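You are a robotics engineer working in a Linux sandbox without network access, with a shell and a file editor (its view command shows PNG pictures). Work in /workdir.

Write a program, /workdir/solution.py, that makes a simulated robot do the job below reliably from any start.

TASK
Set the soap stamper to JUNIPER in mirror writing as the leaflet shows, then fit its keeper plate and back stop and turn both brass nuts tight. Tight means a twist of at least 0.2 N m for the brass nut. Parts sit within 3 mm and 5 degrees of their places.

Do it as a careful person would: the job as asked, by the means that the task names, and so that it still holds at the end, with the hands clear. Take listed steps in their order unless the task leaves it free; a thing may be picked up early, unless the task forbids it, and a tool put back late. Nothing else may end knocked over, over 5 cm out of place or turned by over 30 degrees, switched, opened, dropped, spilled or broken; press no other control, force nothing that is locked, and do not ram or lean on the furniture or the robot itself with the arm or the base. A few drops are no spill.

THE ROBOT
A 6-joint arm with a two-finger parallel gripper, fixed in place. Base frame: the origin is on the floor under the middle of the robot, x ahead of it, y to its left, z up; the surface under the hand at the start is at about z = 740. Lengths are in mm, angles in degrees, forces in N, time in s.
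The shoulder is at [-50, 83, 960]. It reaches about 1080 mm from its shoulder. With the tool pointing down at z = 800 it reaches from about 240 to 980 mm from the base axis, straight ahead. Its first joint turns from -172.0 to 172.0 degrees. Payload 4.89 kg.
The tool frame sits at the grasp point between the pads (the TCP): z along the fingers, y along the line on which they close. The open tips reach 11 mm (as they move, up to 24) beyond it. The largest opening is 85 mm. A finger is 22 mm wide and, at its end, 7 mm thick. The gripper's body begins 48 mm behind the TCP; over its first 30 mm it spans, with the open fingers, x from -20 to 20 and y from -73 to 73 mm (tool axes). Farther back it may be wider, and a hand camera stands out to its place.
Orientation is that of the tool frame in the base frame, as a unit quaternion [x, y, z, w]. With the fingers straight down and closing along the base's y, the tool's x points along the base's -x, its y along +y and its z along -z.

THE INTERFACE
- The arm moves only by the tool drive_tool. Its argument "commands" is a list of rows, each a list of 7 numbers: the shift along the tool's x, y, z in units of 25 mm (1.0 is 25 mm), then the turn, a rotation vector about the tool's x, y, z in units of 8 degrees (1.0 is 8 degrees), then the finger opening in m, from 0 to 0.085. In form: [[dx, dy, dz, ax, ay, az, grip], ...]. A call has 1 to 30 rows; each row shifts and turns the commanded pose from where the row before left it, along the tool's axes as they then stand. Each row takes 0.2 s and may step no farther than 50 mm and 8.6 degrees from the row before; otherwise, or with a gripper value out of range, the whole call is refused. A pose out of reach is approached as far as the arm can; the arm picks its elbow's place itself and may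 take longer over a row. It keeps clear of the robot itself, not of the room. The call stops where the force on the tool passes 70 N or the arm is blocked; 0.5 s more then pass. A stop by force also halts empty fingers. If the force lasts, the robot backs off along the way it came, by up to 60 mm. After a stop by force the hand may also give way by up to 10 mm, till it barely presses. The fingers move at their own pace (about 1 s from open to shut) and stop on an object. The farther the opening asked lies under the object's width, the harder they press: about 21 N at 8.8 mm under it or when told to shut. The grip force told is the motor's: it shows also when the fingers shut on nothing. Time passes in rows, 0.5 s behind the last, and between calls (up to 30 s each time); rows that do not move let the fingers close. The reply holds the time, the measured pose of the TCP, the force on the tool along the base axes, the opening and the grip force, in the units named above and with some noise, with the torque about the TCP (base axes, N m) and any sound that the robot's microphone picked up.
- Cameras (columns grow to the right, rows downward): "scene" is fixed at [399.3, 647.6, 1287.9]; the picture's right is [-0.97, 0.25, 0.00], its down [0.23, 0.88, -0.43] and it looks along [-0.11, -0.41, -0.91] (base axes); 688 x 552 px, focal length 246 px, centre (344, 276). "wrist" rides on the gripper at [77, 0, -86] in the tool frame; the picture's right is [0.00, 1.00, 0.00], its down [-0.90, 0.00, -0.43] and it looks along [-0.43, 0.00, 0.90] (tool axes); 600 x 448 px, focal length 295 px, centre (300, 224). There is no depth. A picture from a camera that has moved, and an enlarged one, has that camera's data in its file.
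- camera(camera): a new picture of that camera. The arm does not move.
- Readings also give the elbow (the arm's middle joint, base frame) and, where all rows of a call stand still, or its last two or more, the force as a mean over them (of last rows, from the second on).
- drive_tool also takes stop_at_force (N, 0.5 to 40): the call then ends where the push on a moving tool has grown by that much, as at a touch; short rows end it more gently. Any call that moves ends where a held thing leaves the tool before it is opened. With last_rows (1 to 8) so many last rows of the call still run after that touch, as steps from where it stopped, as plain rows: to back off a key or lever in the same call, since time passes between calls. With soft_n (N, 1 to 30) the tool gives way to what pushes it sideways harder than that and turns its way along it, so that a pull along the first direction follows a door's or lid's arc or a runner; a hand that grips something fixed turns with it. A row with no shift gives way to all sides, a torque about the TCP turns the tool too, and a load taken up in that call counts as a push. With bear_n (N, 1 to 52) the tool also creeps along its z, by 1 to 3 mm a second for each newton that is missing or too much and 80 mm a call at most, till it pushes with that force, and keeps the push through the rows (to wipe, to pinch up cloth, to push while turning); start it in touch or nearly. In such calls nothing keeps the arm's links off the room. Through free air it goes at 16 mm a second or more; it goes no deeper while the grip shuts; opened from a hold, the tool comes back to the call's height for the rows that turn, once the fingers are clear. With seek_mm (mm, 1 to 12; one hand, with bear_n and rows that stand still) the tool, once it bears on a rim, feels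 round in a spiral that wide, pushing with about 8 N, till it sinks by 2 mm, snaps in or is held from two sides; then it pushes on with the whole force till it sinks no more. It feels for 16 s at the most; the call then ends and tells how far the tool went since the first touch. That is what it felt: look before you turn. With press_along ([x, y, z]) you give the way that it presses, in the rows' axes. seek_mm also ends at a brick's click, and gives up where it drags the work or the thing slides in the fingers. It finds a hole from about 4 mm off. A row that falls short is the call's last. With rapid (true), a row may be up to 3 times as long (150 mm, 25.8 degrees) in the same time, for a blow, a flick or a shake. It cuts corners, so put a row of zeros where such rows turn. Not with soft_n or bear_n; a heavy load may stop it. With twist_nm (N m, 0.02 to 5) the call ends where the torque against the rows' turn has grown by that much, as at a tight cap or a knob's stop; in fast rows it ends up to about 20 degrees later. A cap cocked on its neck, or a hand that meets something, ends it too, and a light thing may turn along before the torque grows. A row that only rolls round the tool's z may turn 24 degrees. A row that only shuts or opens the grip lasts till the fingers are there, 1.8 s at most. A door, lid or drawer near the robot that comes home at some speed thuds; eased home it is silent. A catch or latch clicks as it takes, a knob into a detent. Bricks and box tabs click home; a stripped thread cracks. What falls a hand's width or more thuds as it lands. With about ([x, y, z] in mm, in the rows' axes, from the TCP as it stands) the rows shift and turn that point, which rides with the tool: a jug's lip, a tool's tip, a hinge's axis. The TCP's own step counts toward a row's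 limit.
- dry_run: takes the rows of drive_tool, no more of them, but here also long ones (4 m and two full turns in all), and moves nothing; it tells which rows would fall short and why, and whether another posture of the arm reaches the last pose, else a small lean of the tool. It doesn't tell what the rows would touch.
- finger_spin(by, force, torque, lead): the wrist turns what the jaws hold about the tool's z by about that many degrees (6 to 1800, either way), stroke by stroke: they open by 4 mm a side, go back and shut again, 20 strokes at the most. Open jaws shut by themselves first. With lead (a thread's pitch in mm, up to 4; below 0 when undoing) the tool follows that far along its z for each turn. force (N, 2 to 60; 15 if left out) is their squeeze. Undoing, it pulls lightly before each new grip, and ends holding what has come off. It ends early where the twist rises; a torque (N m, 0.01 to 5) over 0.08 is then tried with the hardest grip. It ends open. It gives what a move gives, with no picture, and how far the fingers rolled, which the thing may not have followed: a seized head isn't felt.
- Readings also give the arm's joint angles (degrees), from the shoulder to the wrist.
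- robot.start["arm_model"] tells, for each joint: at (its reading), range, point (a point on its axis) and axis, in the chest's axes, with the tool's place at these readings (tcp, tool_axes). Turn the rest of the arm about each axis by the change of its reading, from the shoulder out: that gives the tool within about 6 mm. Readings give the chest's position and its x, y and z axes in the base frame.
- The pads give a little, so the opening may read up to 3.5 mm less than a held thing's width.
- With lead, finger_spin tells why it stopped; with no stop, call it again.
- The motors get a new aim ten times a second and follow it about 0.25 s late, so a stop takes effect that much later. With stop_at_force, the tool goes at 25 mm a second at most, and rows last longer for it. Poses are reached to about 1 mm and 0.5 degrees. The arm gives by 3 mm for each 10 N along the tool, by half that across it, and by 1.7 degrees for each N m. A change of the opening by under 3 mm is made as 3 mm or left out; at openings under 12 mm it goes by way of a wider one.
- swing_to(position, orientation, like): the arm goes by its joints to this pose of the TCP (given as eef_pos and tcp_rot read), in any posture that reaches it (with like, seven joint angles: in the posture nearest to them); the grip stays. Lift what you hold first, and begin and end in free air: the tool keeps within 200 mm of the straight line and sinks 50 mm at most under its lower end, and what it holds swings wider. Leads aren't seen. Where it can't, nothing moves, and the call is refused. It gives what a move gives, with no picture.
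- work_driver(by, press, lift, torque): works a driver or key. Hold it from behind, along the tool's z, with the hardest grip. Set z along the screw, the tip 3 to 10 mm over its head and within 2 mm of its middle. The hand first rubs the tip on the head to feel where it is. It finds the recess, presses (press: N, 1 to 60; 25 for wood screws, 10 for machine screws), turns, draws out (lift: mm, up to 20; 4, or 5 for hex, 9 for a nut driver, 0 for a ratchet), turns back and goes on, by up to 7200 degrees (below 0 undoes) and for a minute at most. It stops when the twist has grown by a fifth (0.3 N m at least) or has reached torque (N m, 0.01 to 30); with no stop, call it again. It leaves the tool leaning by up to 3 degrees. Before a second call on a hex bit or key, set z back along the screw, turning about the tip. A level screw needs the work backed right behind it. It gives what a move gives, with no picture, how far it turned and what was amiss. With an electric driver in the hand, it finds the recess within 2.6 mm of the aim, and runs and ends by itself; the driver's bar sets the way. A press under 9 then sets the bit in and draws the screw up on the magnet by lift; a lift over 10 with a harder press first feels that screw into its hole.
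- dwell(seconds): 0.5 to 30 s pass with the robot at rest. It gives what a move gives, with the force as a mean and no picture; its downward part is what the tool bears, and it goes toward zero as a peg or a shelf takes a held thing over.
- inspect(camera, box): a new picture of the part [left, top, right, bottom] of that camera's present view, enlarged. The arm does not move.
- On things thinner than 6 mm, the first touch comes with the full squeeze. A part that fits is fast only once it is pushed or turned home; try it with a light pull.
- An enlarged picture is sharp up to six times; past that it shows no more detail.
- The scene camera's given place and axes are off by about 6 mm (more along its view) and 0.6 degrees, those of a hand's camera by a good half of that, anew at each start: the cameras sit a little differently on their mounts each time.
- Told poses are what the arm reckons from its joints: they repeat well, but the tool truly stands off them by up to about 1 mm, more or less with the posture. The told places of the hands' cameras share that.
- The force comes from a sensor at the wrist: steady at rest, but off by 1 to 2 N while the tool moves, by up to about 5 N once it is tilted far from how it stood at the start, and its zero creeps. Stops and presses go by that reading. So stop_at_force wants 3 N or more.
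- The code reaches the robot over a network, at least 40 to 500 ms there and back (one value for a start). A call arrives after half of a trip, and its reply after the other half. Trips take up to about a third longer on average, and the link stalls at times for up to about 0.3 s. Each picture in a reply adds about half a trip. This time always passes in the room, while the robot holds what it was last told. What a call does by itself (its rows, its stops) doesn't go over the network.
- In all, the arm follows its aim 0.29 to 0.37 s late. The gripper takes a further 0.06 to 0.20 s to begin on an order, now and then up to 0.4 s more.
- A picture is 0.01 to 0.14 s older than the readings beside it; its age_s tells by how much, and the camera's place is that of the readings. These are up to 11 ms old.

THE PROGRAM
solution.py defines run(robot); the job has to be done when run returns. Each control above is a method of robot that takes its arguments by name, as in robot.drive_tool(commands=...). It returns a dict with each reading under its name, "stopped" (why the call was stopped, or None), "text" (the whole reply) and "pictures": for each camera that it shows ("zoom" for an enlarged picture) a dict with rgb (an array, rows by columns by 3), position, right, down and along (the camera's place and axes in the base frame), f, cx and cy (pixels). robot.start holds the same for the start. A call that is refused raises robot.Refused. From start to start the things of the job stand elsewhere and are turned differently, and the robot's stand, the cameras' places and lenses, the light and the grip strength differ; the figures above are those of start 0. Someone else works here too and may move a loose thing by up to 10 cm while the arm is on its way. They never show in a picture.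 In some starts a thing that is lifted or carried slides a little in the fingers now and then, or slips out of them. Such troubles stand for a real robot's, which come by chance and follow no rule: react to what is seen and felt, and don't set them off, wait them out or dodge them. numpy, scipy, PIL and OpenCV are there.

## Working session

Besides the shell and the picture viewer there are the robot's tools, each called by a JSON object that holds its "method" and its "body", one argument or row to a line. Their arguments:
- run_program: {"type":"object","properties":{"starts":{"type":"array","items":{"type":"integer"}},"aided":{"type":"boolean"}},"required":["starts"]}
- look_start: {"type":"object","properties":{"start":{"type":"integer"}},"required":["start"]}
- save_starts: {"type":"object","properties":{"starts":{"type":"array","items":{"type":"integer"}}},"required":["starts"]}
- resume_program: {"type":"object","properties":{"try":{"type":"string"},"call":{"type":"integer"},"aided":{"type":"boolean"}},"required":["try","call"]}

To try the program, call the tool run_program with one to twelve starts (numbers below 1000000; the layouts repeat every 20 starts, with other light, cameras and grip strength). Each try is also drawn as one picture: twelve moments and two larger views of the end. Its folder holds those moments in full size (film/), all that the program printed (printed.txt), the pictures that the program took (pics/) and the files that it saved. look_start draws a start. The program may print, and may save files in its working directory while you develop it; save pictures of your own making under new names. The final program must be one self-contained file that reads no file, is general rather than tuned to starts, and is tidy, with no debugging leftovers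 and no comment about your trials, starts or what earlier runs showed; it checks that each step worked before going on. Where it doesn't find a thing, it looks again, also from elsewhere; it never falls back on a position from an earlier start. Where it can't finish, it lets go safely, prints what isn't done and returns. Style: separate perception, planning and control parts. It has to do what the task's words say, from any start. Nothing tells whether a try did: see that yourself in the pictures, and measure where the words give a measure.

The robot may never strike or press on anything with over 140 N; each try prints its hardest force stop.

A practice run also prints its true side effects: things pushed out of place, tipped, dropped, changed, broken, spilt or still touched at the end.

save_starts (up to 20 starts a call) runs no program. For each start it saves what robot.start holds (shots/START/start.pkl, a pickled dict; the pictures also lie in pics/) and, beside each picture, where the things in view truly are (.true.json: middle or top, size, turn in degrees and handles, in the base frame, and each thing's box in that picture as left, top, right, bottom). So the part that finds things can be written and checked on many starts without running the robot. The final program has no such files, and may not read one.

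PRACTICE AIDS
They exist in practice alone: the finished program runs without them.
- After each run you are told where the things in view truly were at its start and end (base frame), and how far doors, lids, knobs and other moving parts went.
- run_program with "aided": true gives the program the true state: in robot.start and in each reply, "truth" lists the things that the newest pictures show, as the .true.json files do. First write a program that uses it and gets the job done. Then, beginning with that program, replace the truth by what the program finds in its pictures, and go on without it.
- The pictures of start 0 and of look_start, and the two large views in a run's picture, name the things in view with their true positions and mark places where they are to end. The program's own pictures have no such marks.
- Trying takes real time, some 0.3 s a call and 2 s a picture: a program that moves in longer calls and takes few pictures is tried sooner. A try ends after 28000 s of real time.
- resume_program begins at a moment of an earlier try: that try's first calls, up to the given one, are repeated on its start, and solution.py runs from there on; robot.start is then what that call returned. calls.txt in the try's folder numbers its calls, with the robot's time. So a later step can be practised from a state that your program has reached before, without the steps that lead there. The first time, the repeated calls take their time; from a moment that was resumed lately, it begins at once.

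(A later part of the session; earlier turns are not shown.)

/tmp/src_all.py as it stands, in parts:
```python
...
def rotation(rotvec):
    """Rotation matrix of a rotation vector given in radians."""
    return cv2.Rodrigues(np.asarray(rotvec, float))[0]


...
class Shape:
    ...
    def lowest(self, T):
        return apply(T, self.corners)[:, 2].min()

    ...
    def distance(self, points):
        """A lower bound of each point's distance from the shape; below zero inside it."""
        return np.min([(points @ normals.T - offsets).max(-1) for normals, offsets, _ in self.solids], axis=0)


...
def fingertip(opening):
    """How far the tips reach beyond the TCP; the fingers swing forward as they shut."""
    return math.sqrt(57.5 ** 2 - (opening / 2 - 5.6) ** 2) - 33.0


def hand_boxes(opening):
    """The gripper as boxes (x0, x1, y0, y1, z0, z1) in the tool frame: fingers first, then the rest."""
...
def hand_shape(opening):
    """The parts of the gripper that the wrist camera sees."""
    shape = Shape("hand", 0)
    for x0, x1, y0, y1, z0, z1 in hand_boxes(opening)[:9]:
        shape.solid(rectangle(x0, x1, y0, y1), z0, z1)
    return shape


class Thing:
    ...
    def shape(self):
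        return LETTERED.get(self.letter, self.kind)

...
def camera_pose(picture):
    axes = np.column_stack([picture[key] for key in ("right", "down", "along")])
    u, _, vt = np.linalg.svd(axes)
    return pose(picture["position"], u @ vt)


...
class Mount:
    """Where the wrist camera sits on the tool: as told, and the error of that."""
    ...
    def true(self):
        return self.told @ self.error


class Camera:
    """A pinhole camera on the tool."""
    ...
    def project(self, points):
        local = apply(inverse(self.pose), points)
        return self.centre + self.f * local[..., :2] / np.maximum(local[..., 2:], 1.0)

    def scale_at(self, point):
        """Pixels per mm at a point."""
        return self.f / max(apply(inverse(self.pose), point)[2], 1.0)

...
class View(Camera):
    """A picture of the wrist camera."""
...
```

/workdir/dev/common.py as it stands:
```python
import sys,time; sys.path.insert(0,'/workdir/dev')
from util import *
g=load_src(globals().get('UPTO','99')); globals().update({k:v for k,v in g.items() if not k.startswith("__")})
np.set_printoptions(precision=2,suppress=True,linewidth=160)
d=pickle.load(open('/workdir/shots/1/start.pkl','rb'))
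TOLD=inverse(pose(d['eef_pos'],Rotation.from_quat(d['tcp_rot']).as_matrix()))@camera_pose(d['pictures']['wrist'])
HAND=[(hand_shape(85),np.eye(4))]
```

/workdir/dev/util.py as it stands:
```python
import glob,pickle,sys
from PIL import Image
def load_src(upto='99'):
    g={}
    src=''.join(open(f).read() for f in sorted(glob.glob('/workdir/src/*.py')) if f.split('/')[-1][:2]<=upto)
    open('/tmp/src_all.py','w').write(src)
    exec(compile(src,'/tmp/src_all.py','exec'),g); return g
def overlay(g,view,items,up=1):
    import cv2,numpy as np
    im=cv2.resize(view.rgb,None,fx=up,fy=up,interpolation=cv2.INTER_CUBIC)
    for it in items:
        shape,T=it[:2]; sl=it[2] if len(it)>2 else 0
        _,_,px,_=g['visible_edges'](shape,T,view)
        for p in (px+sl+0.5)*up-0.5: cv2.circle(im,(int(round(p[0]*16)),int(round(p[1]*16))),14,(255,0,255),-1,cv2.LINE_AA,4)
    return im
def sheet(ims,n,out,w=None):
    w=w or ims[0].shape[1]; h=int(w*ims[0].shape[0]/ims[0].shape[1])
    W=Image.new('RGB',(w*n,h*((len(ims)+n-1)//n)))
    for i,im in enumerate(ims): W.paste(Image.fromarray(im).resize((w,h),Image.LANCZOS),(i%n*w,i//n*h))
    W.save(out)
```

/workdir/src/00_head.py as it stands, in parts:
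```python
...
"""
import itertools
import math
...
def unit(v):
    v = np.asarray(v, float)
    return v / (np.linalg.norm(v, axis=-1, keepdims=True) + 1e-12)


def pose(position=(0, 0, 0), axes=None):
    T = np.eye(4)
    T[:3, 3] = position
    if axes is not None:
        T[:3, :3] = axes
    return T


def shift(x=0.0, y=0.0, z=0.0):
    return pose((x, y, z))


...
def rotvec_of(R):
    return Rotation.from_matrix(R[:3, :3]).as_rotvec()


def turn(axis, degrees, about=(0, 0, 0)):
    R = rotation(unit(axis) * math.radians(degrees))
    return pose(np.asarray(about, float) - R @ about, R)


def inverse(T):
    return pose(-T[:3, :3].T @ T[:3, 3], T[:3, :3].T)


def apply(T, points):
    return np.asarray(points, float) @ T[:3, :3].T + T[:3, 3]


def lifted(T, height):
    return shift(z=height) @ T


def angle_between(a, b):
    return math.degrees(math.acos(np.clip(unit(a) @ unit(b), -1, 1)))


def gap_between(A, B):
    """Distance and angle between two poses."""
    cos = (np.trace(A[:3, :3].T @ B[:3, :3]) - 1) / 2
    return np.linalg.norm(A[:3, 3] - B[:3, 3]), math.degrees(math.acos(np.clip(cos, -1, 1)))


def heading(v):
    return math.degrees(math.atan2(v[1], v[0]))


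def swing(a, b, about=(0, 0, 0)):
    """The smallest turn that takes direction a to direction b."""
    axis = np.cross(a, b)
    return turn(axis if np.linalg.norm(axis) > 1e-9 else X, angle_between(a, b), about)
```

```bash
cd /workdir && cat > src/40_planning.py <<'E'
# =============================================================================
# Planning
# =============================================================================

DOWN = pose(axes=np.diag([-1.0, 1.0, -1.0]))        # fingers down, the camera on the robot's side
HOVER = 55.0            # so far back from a grasp, the camera looks straight at the thing
TIP_CLEARANCE = 1.8     # of the fingertips over the surface that a thing rests on


class Kinematics:
    """The arm's six joints, from the model that the robot gives."""

    def __init__(self, start):
        model = start["arm_model"]
        chest = pose(start["chest position"], np.transpose(start["chest axes"]))
        self.moving = [low < high for low, high in model["range"]]
        self.rest, limits, points, axes = (np.array(model[key], float)[self.moving] for key in ("at", "range", "point", "axis"))
        self.points, self.axes = apply(chest, points), unit(axes @ chest[:3, :3].T)
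        self.tool = chest @ pose(model["tcp"], np.transpose(model["tool_axes"]))
        self.low, self.high = limits[:, 0] + 3, limits[:, 1] - 3
        self.low[2], self.low[4], self.high[4] = 15, 20, 160        # away from a straight elbow or wrist

    def chain(self, joints):
        """The tool's pose, and each joint's point and axis."""
        T, points, axes = np.eye(4), [], []
        for point, axis, change in zip(self.points, self.axes, joints - self.rest):
            points.append(apply(T, point))
            axes.append(T[:3, :3] @ axis)
            T = T @ turn(axis, change, point)
        return T @ self.tool, np.array(points), np.array(axes)

    def solve(self, goal, seed=None, slack=0.0):
        """Joint angles for a tool pose in the arm's usual posture, or None where there are none."""
        if seed is None:
            joints = self.rest.copy()
            joints[0] += heading(goal[:3, 3] - self.points[0]) - heading(self.tool[:3, 3] - self.points[0])
            R = self.chain(joints)[0][:3, :3].T @ goal[:3, :3]
            joints[5] += math.degrees(math.atan2(R[1, 0] - R[0, 1], R[0, 0] + R[1, 1]))
        else:
            joints = seed.copy()
        for _ in range(25):
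            T, points, axes = self.chain(joints)
            error = np.r_[goal[:3, 3] - T[:3, 3], 200 * rotvec_of(goal[:3, :3] @ T[:3, :3].T)]
            if np.linalg.norm(error) < 0.5:
                if seed is None:
                    joints[5] = (joints[5] + 180) % 360 - 180
                return joints if ((joints > self.low - slack) & (joints < self.high + slack)).all() else None
            J = np.c_[np.cross(axes, T[:3, 3] - points), 200 * axes].T
            step = np.degrees(np.linalg.solve(J.T @ J + 25 * np.eye(6), J.T @ error))
            joints += step / max(1.0, np.abs(step).max() / 20)
        return None

    def spheres(self, joints):
        """Centres and radii of spheres that cover the forearm and the wrist."""
        T, points, _ = self.chain(joints)
        bends = [*points[2:5], apply(T, (0, 0, -242))]
        links = np.vstack([np.linspace(a, b, count) for a, b, count in zip(bends, bends[1:], (6, 3, 3))])
        body = apply(T, [(0, 0, z) for z in (-115, -145, -185)])
        return np.vstack([links, body]), np.r_[np.full(len(links), 72.0), 46.0, 48.0, 52.0]


@functools.lru_cache(maxsize=None)
def hand_points(opening):
    """Points all over the gripper, and the room that each wants: none at the fingertips."""
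    points, room = [], []
    for k, box in enumerate(hand_boxes(opening)):
        spacing, margin = (3.8, 0.0) if k < 4 else (12.0, 6.0)
        ranges = np.reshape(box, (3, 2))
        grid = np.array(list(itertools.product(*(np.linspace(a, b, math.ceil((b - a) / spacing) + 1) for a, b in ranges))))
        points.append(grid[np.isclose(grid[:, :, None], ranges).any((1, 2))])
        room.append(np.full(len(points[-1]), margin))
    return np.vstack(points), np.concatenate(room)


class Grasp:
    """A way to hold a thing: the tool's pose in the thing's frame, and the width between the pads."""

    def __init__(self, tip, approach, closing, width):
        axes = np.column_stack([np.cross(closing, approach), closing, approach])
        self.tool = pose(np.asarray(tip, float) - fingertip(width) * np.asarray(approach), axes)
        self.width = width
        self.opening = width + 16       # before the fingers shut


def twins(thing):
    """The poses in which a thing would look and work just as in its own."""
    T = thing.pose
    if thing.kind is NUT:
        if 25 < thing.tilt < 155:
            return [T @ turn(Z, heading(np.cross(T[2, :3], Z)))]
        return [T @ turn(Z, a) for a in range(0, 180, 15)]
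    if thing.kind is BLOCK and thing.letter not in tuple(SAME_UPSIDE_DOWN):
        return [T]
    return [T, T @ turn(Z, 180)]


def fitting_grasps(kind):
    """The grasps with which a kind of part can be put in its place, the best first."""
    if kind is BLOCK:       # by the neck, with the pads clear of the block before it
        ways = [((-4.8, 0, SHOULDER_TOP + 2), -Z, NECK_DEPTH)]
    elif kind is PLATE:     # by its long edges, with the tips just above its underside
        ways = [((0, 0, 1.0), -Z, PLATE_WIDTH)]
    elif kind is NUT:       # by the head, with the tips above the letters once it is down
        ways = [((0, 0, COLLAR_TOP + 1), -Z, NUT_WIDTH)]
    else:                   # by its faces, above the keeper plate; slanting where it stands on end
        ways = [((0, 0, 34 + 11 * abs(math.sin(math.radians(a)))), turn(Y, a)[:3, :3] @ -Z, STOP_THICKNESS)
                for a in (0, 15, -15, 28, -28, 38, -38)]
    return [Grasp(tip, approach, side * Y, width) for tip, approach, width in ways for side in (1, -1)]


# The pairs of opposite faces by which a thing can be moved: the axis through
# them, their distance and the part of the plane midway that the pads should cover.
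FACES = {
    BLOCK: [(Y, BLOCK_DEPTH, (-7, 7, 0, 0, 0, SHOULDER_TOP)), (X, BLOCK_WIDTH, (0, 0, -9, 9, 0, NECK_TOP)),
            (Z, BLOCK_TOP, (-5, 5, -7, 7, 13.5, 13.5))],
    NUT: [(X, NUT_WIDTH, (0, 0, -4, 4, COLLAR_TOP, NUT_TOP))],
    STOP: [(Y, STOP_THICKNESS, (-12, 12, 0, 0, 20, 40)), (Z, STOP_TOP - PEG_LENGTH, (-12, 12, -7, 7, 30, 30))],
    PLATE: [(Y, PLATE_WIDTH, (-11, 11, 0, 0, 0, PLATE_THICKNESS))],
}
# The directions of a thing that may be set upwards, with the number of turns that it then still needs.
STANCES = {
    BLOCK: [(Z, 0), (X, 1), (-X, 1), (Y, 1), (-Y, 1), (-Z, 2)],
    NUT: [(Z, 0), (Y, 1), (-Y, 1), (-Z, 2)],
    STOP: [(X, 1), (-X, 1), (Y, 2), (-Y, 2), (Z, 2.5)],
    PLATE: [(Z, 0)],
}


def seated_grasp(kind, face, approach, closing, ups):
    """The grasp that covers most of a face and keeps the tips off the ground with any of `ups` upwards."""
    _, width, box = face
    samples = np.array(list(itertools.product(*(np.linspace(a, b, 9 if b > a else 1) for a, b in np.reshape(box, (3, 2))))))
    across = np.cross(closing, approach)
    best, most = None, 0.25
    for offset in sorted(np.arange(-8, 8.5), key=abs):
        start = samples.mean(0) + offset * across
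        depth = min(9.0, *((start @ up - 11 * abs(across @ up) - (kind.corners @ up).min() - TIP_CLEARANCE) / -(approach @ up)
                           for up in ups))
        tip = start + depth * approach
        covered = np.mean((np.abs((samples - tip) @ across) <= 11) & ((samples - tip) @ approach <= 0))
        if covered > most + 0.02:
            best, most = Grasp(tip, approach, closing, width), covered
    return best


def lean_cost(approach, closing, up):
    """How awkward a leaning hand is; with the camera on its low side it cannot lean as far."""
    lean = angle_between(-approach, up)
    limit = 68 if np.cross(closing, approach) @ up > 0 else 42
    return (lean / limit) ** 2 if lean <= limit else math.inf


class Planner:
    """Chooses grasps, viewpoints and paths that keep the arm clear of what is known."""

    def __init__(self, world, kinematics, mount):
        self.world, self.kinematics, self.mount = world, kinematics, mount

    def room(self, points, margins, but=()):
        """The least distance of points from the table and the things on it, less the points' margins."""
        least = (points[:, 2] - margins).min() - self.world.table
        for thing in self.world.things:
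            near = np.linalg.norm(points - thing.middle, axis=1) - margins < thing.kind.radius + 25
            if thing not in but and near.any():
                least = min(least, (thing.kind.distance(apply(inverse(thing.pose), points[near])) - margins[near]).min())
        return least

    def clearance(self, tool, opening, joints=None, but=(), load=None):
        """The room round the hand, with what it holds (shape, pose in the hand) and, given the joints, the arm."""
        points, margins = hand_points(round(opening))
        parts = [(apply(tool, points), margins)]
        if load:
            parts.append((apply(tool @ load[1], load[0].points), np.zeros(len(load[0].points))))
        if joints is not None:
            parts.append(self.kinematics.spheres(joints))
        return self.room(*(np.concatenate(column) for column in zip(*parts)), but)

    def allows(self, tool, opening, room=0.5, but=()):
        """Whether the arm reaches a pose and has room there."""
        if self.clearance(tool, opening, but=but) < room:
            return False
        joints = self.kinematics.solve(tool)
        return joints is not None and self.room(*self.kinematics.spheres(joints), but) >= room

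    def can_grasp(self, T, grasp, thing):
        """Whether the hand can come down on a thing at pose T and shut; the grasp's opening is set to suit."""
        tool = T @ grasp.tool
        if not (self.allows(tool, grasp.width, 0.3, [thing]) and self.allows(tool @ shift(z=-HOVER), grasp.width + 16, 5, [thing])):
            return False
        for play, room in ((16, 1.0), (11, 0.7), (7, 0.3)):
            grasp.opening = grasp.width + play
            if all(self.clearance(tool @ shift(z=-back), grasp.opening, but=[thing]) >= room for back in (0, 8, 18, 32)):
                return True
        return False

    def fitting(self, thing, T_options, seat):
        """A pose among a thing's twins and a grasp with which it can be taken and put on its seat."""
        options = []
        for T in T_options:
            for rank, grasp in enumerate(fitting_grasps(thing.kind)):
                lean = lean_cost(*(T @ grasp.tool)[:3, [2, 1]].T, Z)
                if lean < math.inf and abs((T @ grasp.tool)[2, 1]) < 0.5:
                    backward = (T @ grasp.tool)[0, 0] + (seat @ grasp.tool)[0, 0]
                    options.append((rank // 2 * 0.2 + lean + 0.05 * backward, T, grasp))
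        for _, T, grasp in sorted(options, key=lambda option: option[0]):
            tool = seat @ grasp.tool
            if thing.kind is not NUT and not all(self.allows(lifted(tool, up), grasp.width, -1, [thing]) for up in (0, HOVER)):
                continue
            if self.can_grasp(T, grasp, thing):
                return T, grasp
        return None

    def free_sites(self, near, but):
        """Open places on the mat, the most open and nearest first."""
        table_map = self.world.map
        places = table_map.points[::6, ::6][table_map.inland[::6, ::6] > 45]
        points = np.c_[places, np.full(len(places), self.world.table + 5)]
        free = np.full(len(points), 130.0)
        for thing in self.world.things:
            if thing not in but:
                free = np.minimum(free, thing.kind.distance(apply(inverse(thing.pose), points)))
        reach = np.linalg.norm(places - self.kinematics.points[0, :2], axis=1)
        cost = np.linalg.norm(places - near[:2], axis=1) - 3 * free + 2 * np.maximum(np.abs(reach - 560) - 150, 0)
        sites = []
        for i in np.argsort(cost):
            if free[i] > 45 and all(np.linalg.norm(places[i] - site) > 70 for site in sites):
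                sites.append(places[i])
        return sites[:10]

    def placing(self, thing, grasp, up, near):
        """A pose on the open mat in which a thing can be set down with its direction `up` upwards."""
        level = swing(up, Z) if up[2] > -0.99 else turn(X, 180)
        level = lifted(level, self.world.table - thing.kind.lowest(level))
        tool, middle = level @ grasp.tool, apply(level, thing.kind.middle)
        for site in self.free_sites(near, [thing]):
            outward = heading(site - self.kinematics.points[0, :2])
            for aside in (0, 30, -30, 60, -60, 90, -90, 120, -120, 150, -150, 180):
                spin = turn(Z, outward + 180 + aside - heading(tool[:3, 0] * np.sign(tool[2, 0] + 0.1)), middle)
                T = shift(*(site - middle[:2])) @ spin @ level
                there = T @ grasp.tool
                if (self.room(apply(T, thing.kind.points), np.zeros(len(thing.kind.points)) - 25 * 0, [thing]) > -1 and
                        self.allows(there, grasp.width, 0.3, [thing]) and
                        all(self.allows(step, grasp.width + 16, 1, [thing]) for step in (there @ shift(z=-HOVER), lifted(there, 40)))):
                    return T
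        return None

    def turning(self, thing):
        """A twin pose, a grasp and a pose on the mat that bring a thing nearer to standing upright in the open."""
        options = []
        for T in twins(thing)[:1 if thing.kind is not NUT else None]:
            up = T[2, :3]
            for rank, face in enumerate(FACES[thing.kind]):
                axis = face[0]
                if abs(axis @ up) > 0.6:
                    continue
                for angle, side in itertools.product(range(-66, 67, 6), (1, -1)):
                    approach = turn(axis, angle)[:3, :3] @ -unit(up - (up @ axis) * axis)
                    for new_up, turns in STANCES[thing.kind]:
                        cost = 1.2 * lean_cost(approach, side * axis, up) + lean_cost(approach, side * axis, new_up)
                        if abs(new_up @ axis) < 0.1 and cost < math.inf:
                            options.append((3 * turns + cost + 0.1 * rank, T, face, approach, side * axis, new_up))
        for _, T, face, approach, closing, new_up in sorted(options, key=lambda option: option[0]):
            grasp = seated_grasp(thing.kind, face, approach, closing, [T[2, :3], new_up])
            if grasp and self.can_grasp(T, grasp, thing):
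                goal = self.placing(thing, grasp, new_up, thing.middle)
                if goal is not None:
                    return T, grasp, goal
        return None

    def viewpoint(self, point, distance, azimuths, leans=(0,)):
        """A tool pose whose camera looks at a point, from the first of the azimuths that will do."""
        for azimuth, lean in itertools.product(azimuths, leans):
            tool = turn(Z, azimuth - 180) @ turn(Y, -lean) @ DOWN
            tool[:3, 3] = point - apply(tool @ self.mount.true, (0, 0, distance))
            if self.allows(tool, 85, 15):
                return tool
        return None

    def traverse(self, start, goal, joints, opening, load, but):
        """Poses along a straight line on which the wrist turns the way that its joints allow; None if blocked."""
        first, last = self.kinematics.solve(start, joints, slack=3), self.kinematics.solve(goal)
        if first is None or last is None:
            return None
        count = math.ceil(max(gap_between(start, goal)[0] / 30, np.abs(last - first)[3:].max() / 7.5, 1))
        path, axis = [], self.kinematics.points[0]
        for share in np.arange(1, count + 1) / count:
            joints = first + share * (last - first)
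            T, position = self.kinematics.chain(joints)[0], start[:3, 3] + share * (goal[:3, 3] - start[:3, 3])
            T = turn(Z, heading(position - axis) - heading(T[:3, 3] - axis)) @ T
            T = goal if share == 1 else pose(position, T[:3, :3])
            joints = self.kinematics.solve(T, joints, slack=2.5)
            if joints is None or self.clearance(T, opening, joints, but, load) < (12 if share < 1 else 2):
                return None
            path.append(T)
        return path

    def route(self, start, joints, goal, opening, load=None, but=()):
        """Legs that lead up, across and down to a pose, as low as there is room for; None if there is no way."""
        joints = np.array(joints)[self.kinematics.moving]
        inward = (start[:3, 3] + goal[:3, 3]) / 2
        inward[0] = min(inward[0], 480)
        for detour, rise in itertools.product((False, True), (0, 15, 30, 50, 80, 130, 200)):
            height = min(start[2, 3], goal[2, 3]) + rise
            a, b = (lifted(T, max(0, height - T[2, 3])) for T in (start, goal))
            if self.clearance(a, opening, but=but, load=load) < 6:
                continue
            stops = [a, pose((*inward[:2], max(a[2, 3], b[2, 3])), DOWN[:3, :3]), b] if detour else [a, b]
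            legs = [self.traverse(p, q, self.kinematics.solve(p) if k else joints, opening, load, but)
                    for k, (p, q) in enumerate(zip(stops, stops[1:]))]
            if all(legs):
                return [[a]] * int(a[2, 3] > start[2, 3]) + legs + [[goal]] * int(b[2, 3] > goal[2, 3])
        return None


E
sed -i 's/^import itertools$/import functools\nimport itertools/' src/00_head.py
python3 - <<'E'
exec(open('/workdir/dev/common.py').read())
K=Kinematics(d); print(K.chain(K.rest)[0][:3,3], d['eef_pos'])
t=time.time()
for e in pickle.load(open('/workdir/runs/006_start20/data.pkl','rb'))['log'][::6]:
    print(K.solve(pose(e['p'],e['R'])), e['q'])
print(time.time()-t, len(hand_points(30)[0]))
E
```

```text
[ 591.08   59.44 1014.8 ] [591.1, 59.2, 1014.6]
[33.81 44.9  37.72 82.45 90.04 33.82] [33.8, 44.9, 0.0, 37.8, 82.5, 90.0, 33.8]
[33.81 44.9  37.72 82.45 90.04 33.82] [33.8, 44.9, 0.0, 37.8, 82.5, 90.0, 33.8]
[ 9.02 16.4  81.81 98.24 89.78  9.04] [9.1, 16.4, 0.0, 81.8, 98.2, 89.8, 9.1]
[-34.93 -14.22 124.26 123.77  81.28 -33.85] [-34.9, -14.2, 0.0, 124.2, 123.7, 81.3, -33.9]
[ 44.31  24.38  80.8  116.54 101.16  42.98] [44.3, 24.3, 0.0, 80.8, 116.5, 101.1, 43.0]
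[ 44.31  24.38  80.8  116.54 101.16  42.98] [44.3, 24.3, 0.0, 80.8, 116.5, 101.1, 43.0]
0.03570199012756348 1388
```

```bash
cd /workdir && cat > src/50_control.py <<'E'
# =============================================================================
# Control
# =============================================================================

class Mishap(Exception):
    """A step went wrong, in a way that another try may put right."""


class Arm:
    """Moves the tool and the fingers, and keeps the latest readings."""

    def __init__(self, robot):
        self.robot = robot
        self.opening = 85.0         # as last ordered
        self.load = None            # the thing in the hand
        self.hold = None            # its pose in the tool frame
        self.note(robot.start)

    def note(self, reply):
        self.pose = pose(reply["eef_pos"], Rotation.from_quat(reply["tcp_rot"]).as_matrix())
        self.joints, self.gap = reply["joint angles"], reply["finger_gap"]
        self.force, self.torque = np.array(reply["force"]), np.array(reply["wrist_torque"])
        self.stopped, self.text = reply["stopped"], reply["text"]
        if self.load:
            self.load.pose = self.pose @ self.hold
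        return reply

    def rows(self, path, step, turn_step=8.0):
        rows, here = [], self.pose
        for goal in path:
            distance, angle = gap_between(here, goal)
            count = max(1, math.ceil(max(distance / step, angle / turn_step)))
            R, spin = here[:3, :3], rotvec_of(here[:3, :3].T @ goal[:3, :3]) / count
            for _ in range(count):
                rows.append([*(R.T @ (goal[:3, 3] - here[:3, 3]) / count / 25), *(np.degrees(spin) / 8), self.opening / 1000])
                R = R @ rotation(spin)
            here = goal
        return np.array(rows).tolist()

    def drive(self, rows, **options):
        """Run rows in as many calls as they take; returns why the arm stopped early, if it did."""
        for first in range(0, len(rows), 30):
            self.note(self.robot.drive_tool(commands=rows[first:first + 30], **options))
            if self.stopped:
                break
        return self.stopped

    def still(self, count):
        return [[0.0] * 6 + [self.opening / 1000]] * count

    def move(self, path, step=35.0):
        """Follow poses through free air."""
        if self.drive(self.rows(path, step)):
            raise Mishap(f"a move was stopped: {self.stopped}")
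        if gap_between(self.pose, path[-1])[0] > 15:
            raise Mishap("a move fell short")

    def feel(self, goal, force, step=2.0):
        """Go slowly towards a pose until something pushes back; returns the distance that is left."""
        self.drive(self.rows([goal], step), stop_at_force=force)
        return gap_between(self.pose, goal)[0]

    def settle(self, goal, tolerance=0.25, tries=4):
        """Close in on a pose; the joints stick, so that a small step may need repeating."""
        for _ in range(tries):
            error = goal[:3, 3] - self.pose[:3, 3]
            if np.abs(error[:2]).max() < tolerance and abs(error[2]) < 1 and gap_between(self.pose, goal)[1] < 0.4:
                return
            self.move([goal], step=6)

    def fingers(self, opening):
        self.opening = float(np.clip(opening, 0, 85))
        self.drive(self.still(1))


class Eyes:
    """Takes the wrist camera's pictures."""

    def __init__(self, robot, arm):
        self.robot, self.arm = robot, arm
        self.first = robot.start["pictures"]["wrist"]
        self.mount = Mount(inverse(arm.pose) @ camera_pose(self.first))

    def view(self, reply, name):
        self.arm.note(reply)
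        return View(reply["pictures"][name], self.mount, [(hand_shape(self.arm.gap), np.eye(4))])

    def wide(self):
        return self.view(self.robot.camera(camera="wrist"), "wrist")

    def close(self, point, radius):
        """An enlarged picture of what lies within `radius` of a point."""
        size = np.array(np.shape(self.first["rgb"])[1::-1])
        camera = Camera(self.arm.pose, self.mount, self.first["f"], (self.first["cx"], self.first["cy"]), size)
        half = size / 2 * np.clip(2 * radius * camera.scale_at(point) / size[1], 1 / 6, 1)
        centre = np.clip(camera.project(point), half, size - half)
        box = np.round(np.r_[centre - half, centre + half]).astype(int).tolist()
        return self.view(self.robot.inspect(camera="wrist", box=box), "zoom")


E
python3 - <<'E'
import json,glob,numpy as np
for s in range(20):
    T=json.load(open(sorted(glob.glob(f'/workdir/shots/{s}/pics/*scene*.true.json'))[0]))
    o=[f"{t['name'][7]} r{np.hypot(t['centre'][0]-60,t['centre'][1]):.0f} az{np.degrees(np.arctan2(t['centre'][1],t['centre'][0]-60)):.0f} y{t['yaw']:.0f} t{t['tilt']}" for t in T if 'block' in t['name'] and np.hypot(t['centre'][0]-60,t['centre'][1])>870]
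    if o: print(s,o)
E
```

```text
Traceback (most recent call last):
  File "<stdin>", line 4, in <module>
TypeError: string indices must be integers, not 'str'
```

```bash
cd /workdir && python3 - <<'E'
import json,glob,numpy as np
for s in range(20):
    T=json.load(open(sorted(glob.glob(f'/workdir/shots/{s}/pics/*scene*.true.json'))[0]))['things']
    o=[f"{t['name'][7]} r{np.hypot(t['centre'][0]-60,t['centre'][1]):.0f} az{np.degrees(np.arctan2(t['centre'][1],t['centre'][0]-60)):.0f} y{t['yaw']:.0f} t{t['tilt']}" for t in T if 'block' in t['name'] and np.hypot(t['centre'][0]-60,t['centre'][1])>870]
    if o: print(s,o)
print([(t['name'],t['centre'],t.get('size')) for t in T if 'block' not in t['name']])
E
```

```text
0 ['u r908 az50 y47 t0', 'p r888 az55 y64 t0']
2 ['j r871 az36 y-141 t0', 'u r926 az39 y-60 t90']
4 ['p r924 az48 y170 t90']
5 ['e r874 az36 y76 t0']
7 ['r r890 az45 y-160 t0']
8 ['j r934 az47 y-65 t0', 'i r893 az50 y-110 t0']
10 ['u r949 az42 y147 t90']
11 ['u r890 az41 y5 t0']
12 ['u r986 az48 y-132 t90', 'i r950 az45 y-114 t0', 'p r907 az53 y-50 t0', 'r r910 az48 y-16 t0']
13 ['j r897 az50 y-50 t0', 'u r894 az55 y2 t90', 'p r878 az57 y-156 t90']
17 ['i r895 az41 y15 t90']
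18 ['j r872 az43 y92 t0']
[('stamp bed', [646.0, 256.0, 762.0], [220.0, 100.0, 45.0]), ('keeper plate', [658.0, -75.0, 764.0], [190.0, 44.0, 6.0]), ('back stop', [738.0, -74.0, 776.0], [90.0, 14.0, 50.0]), ('brass nut', [714.0, 8.0, 758.0], [26.0, 26.0, 19.0]), ('brass nut', [744.0, -157.0, 758.0], [26.0, 26.0, 19.0]), ('fittings board', [698.0, -75.0, 750.0], [240.0, 140.0, 21.0]), ('face cloth', [661.0, -357.0, 760.0], None)]
```

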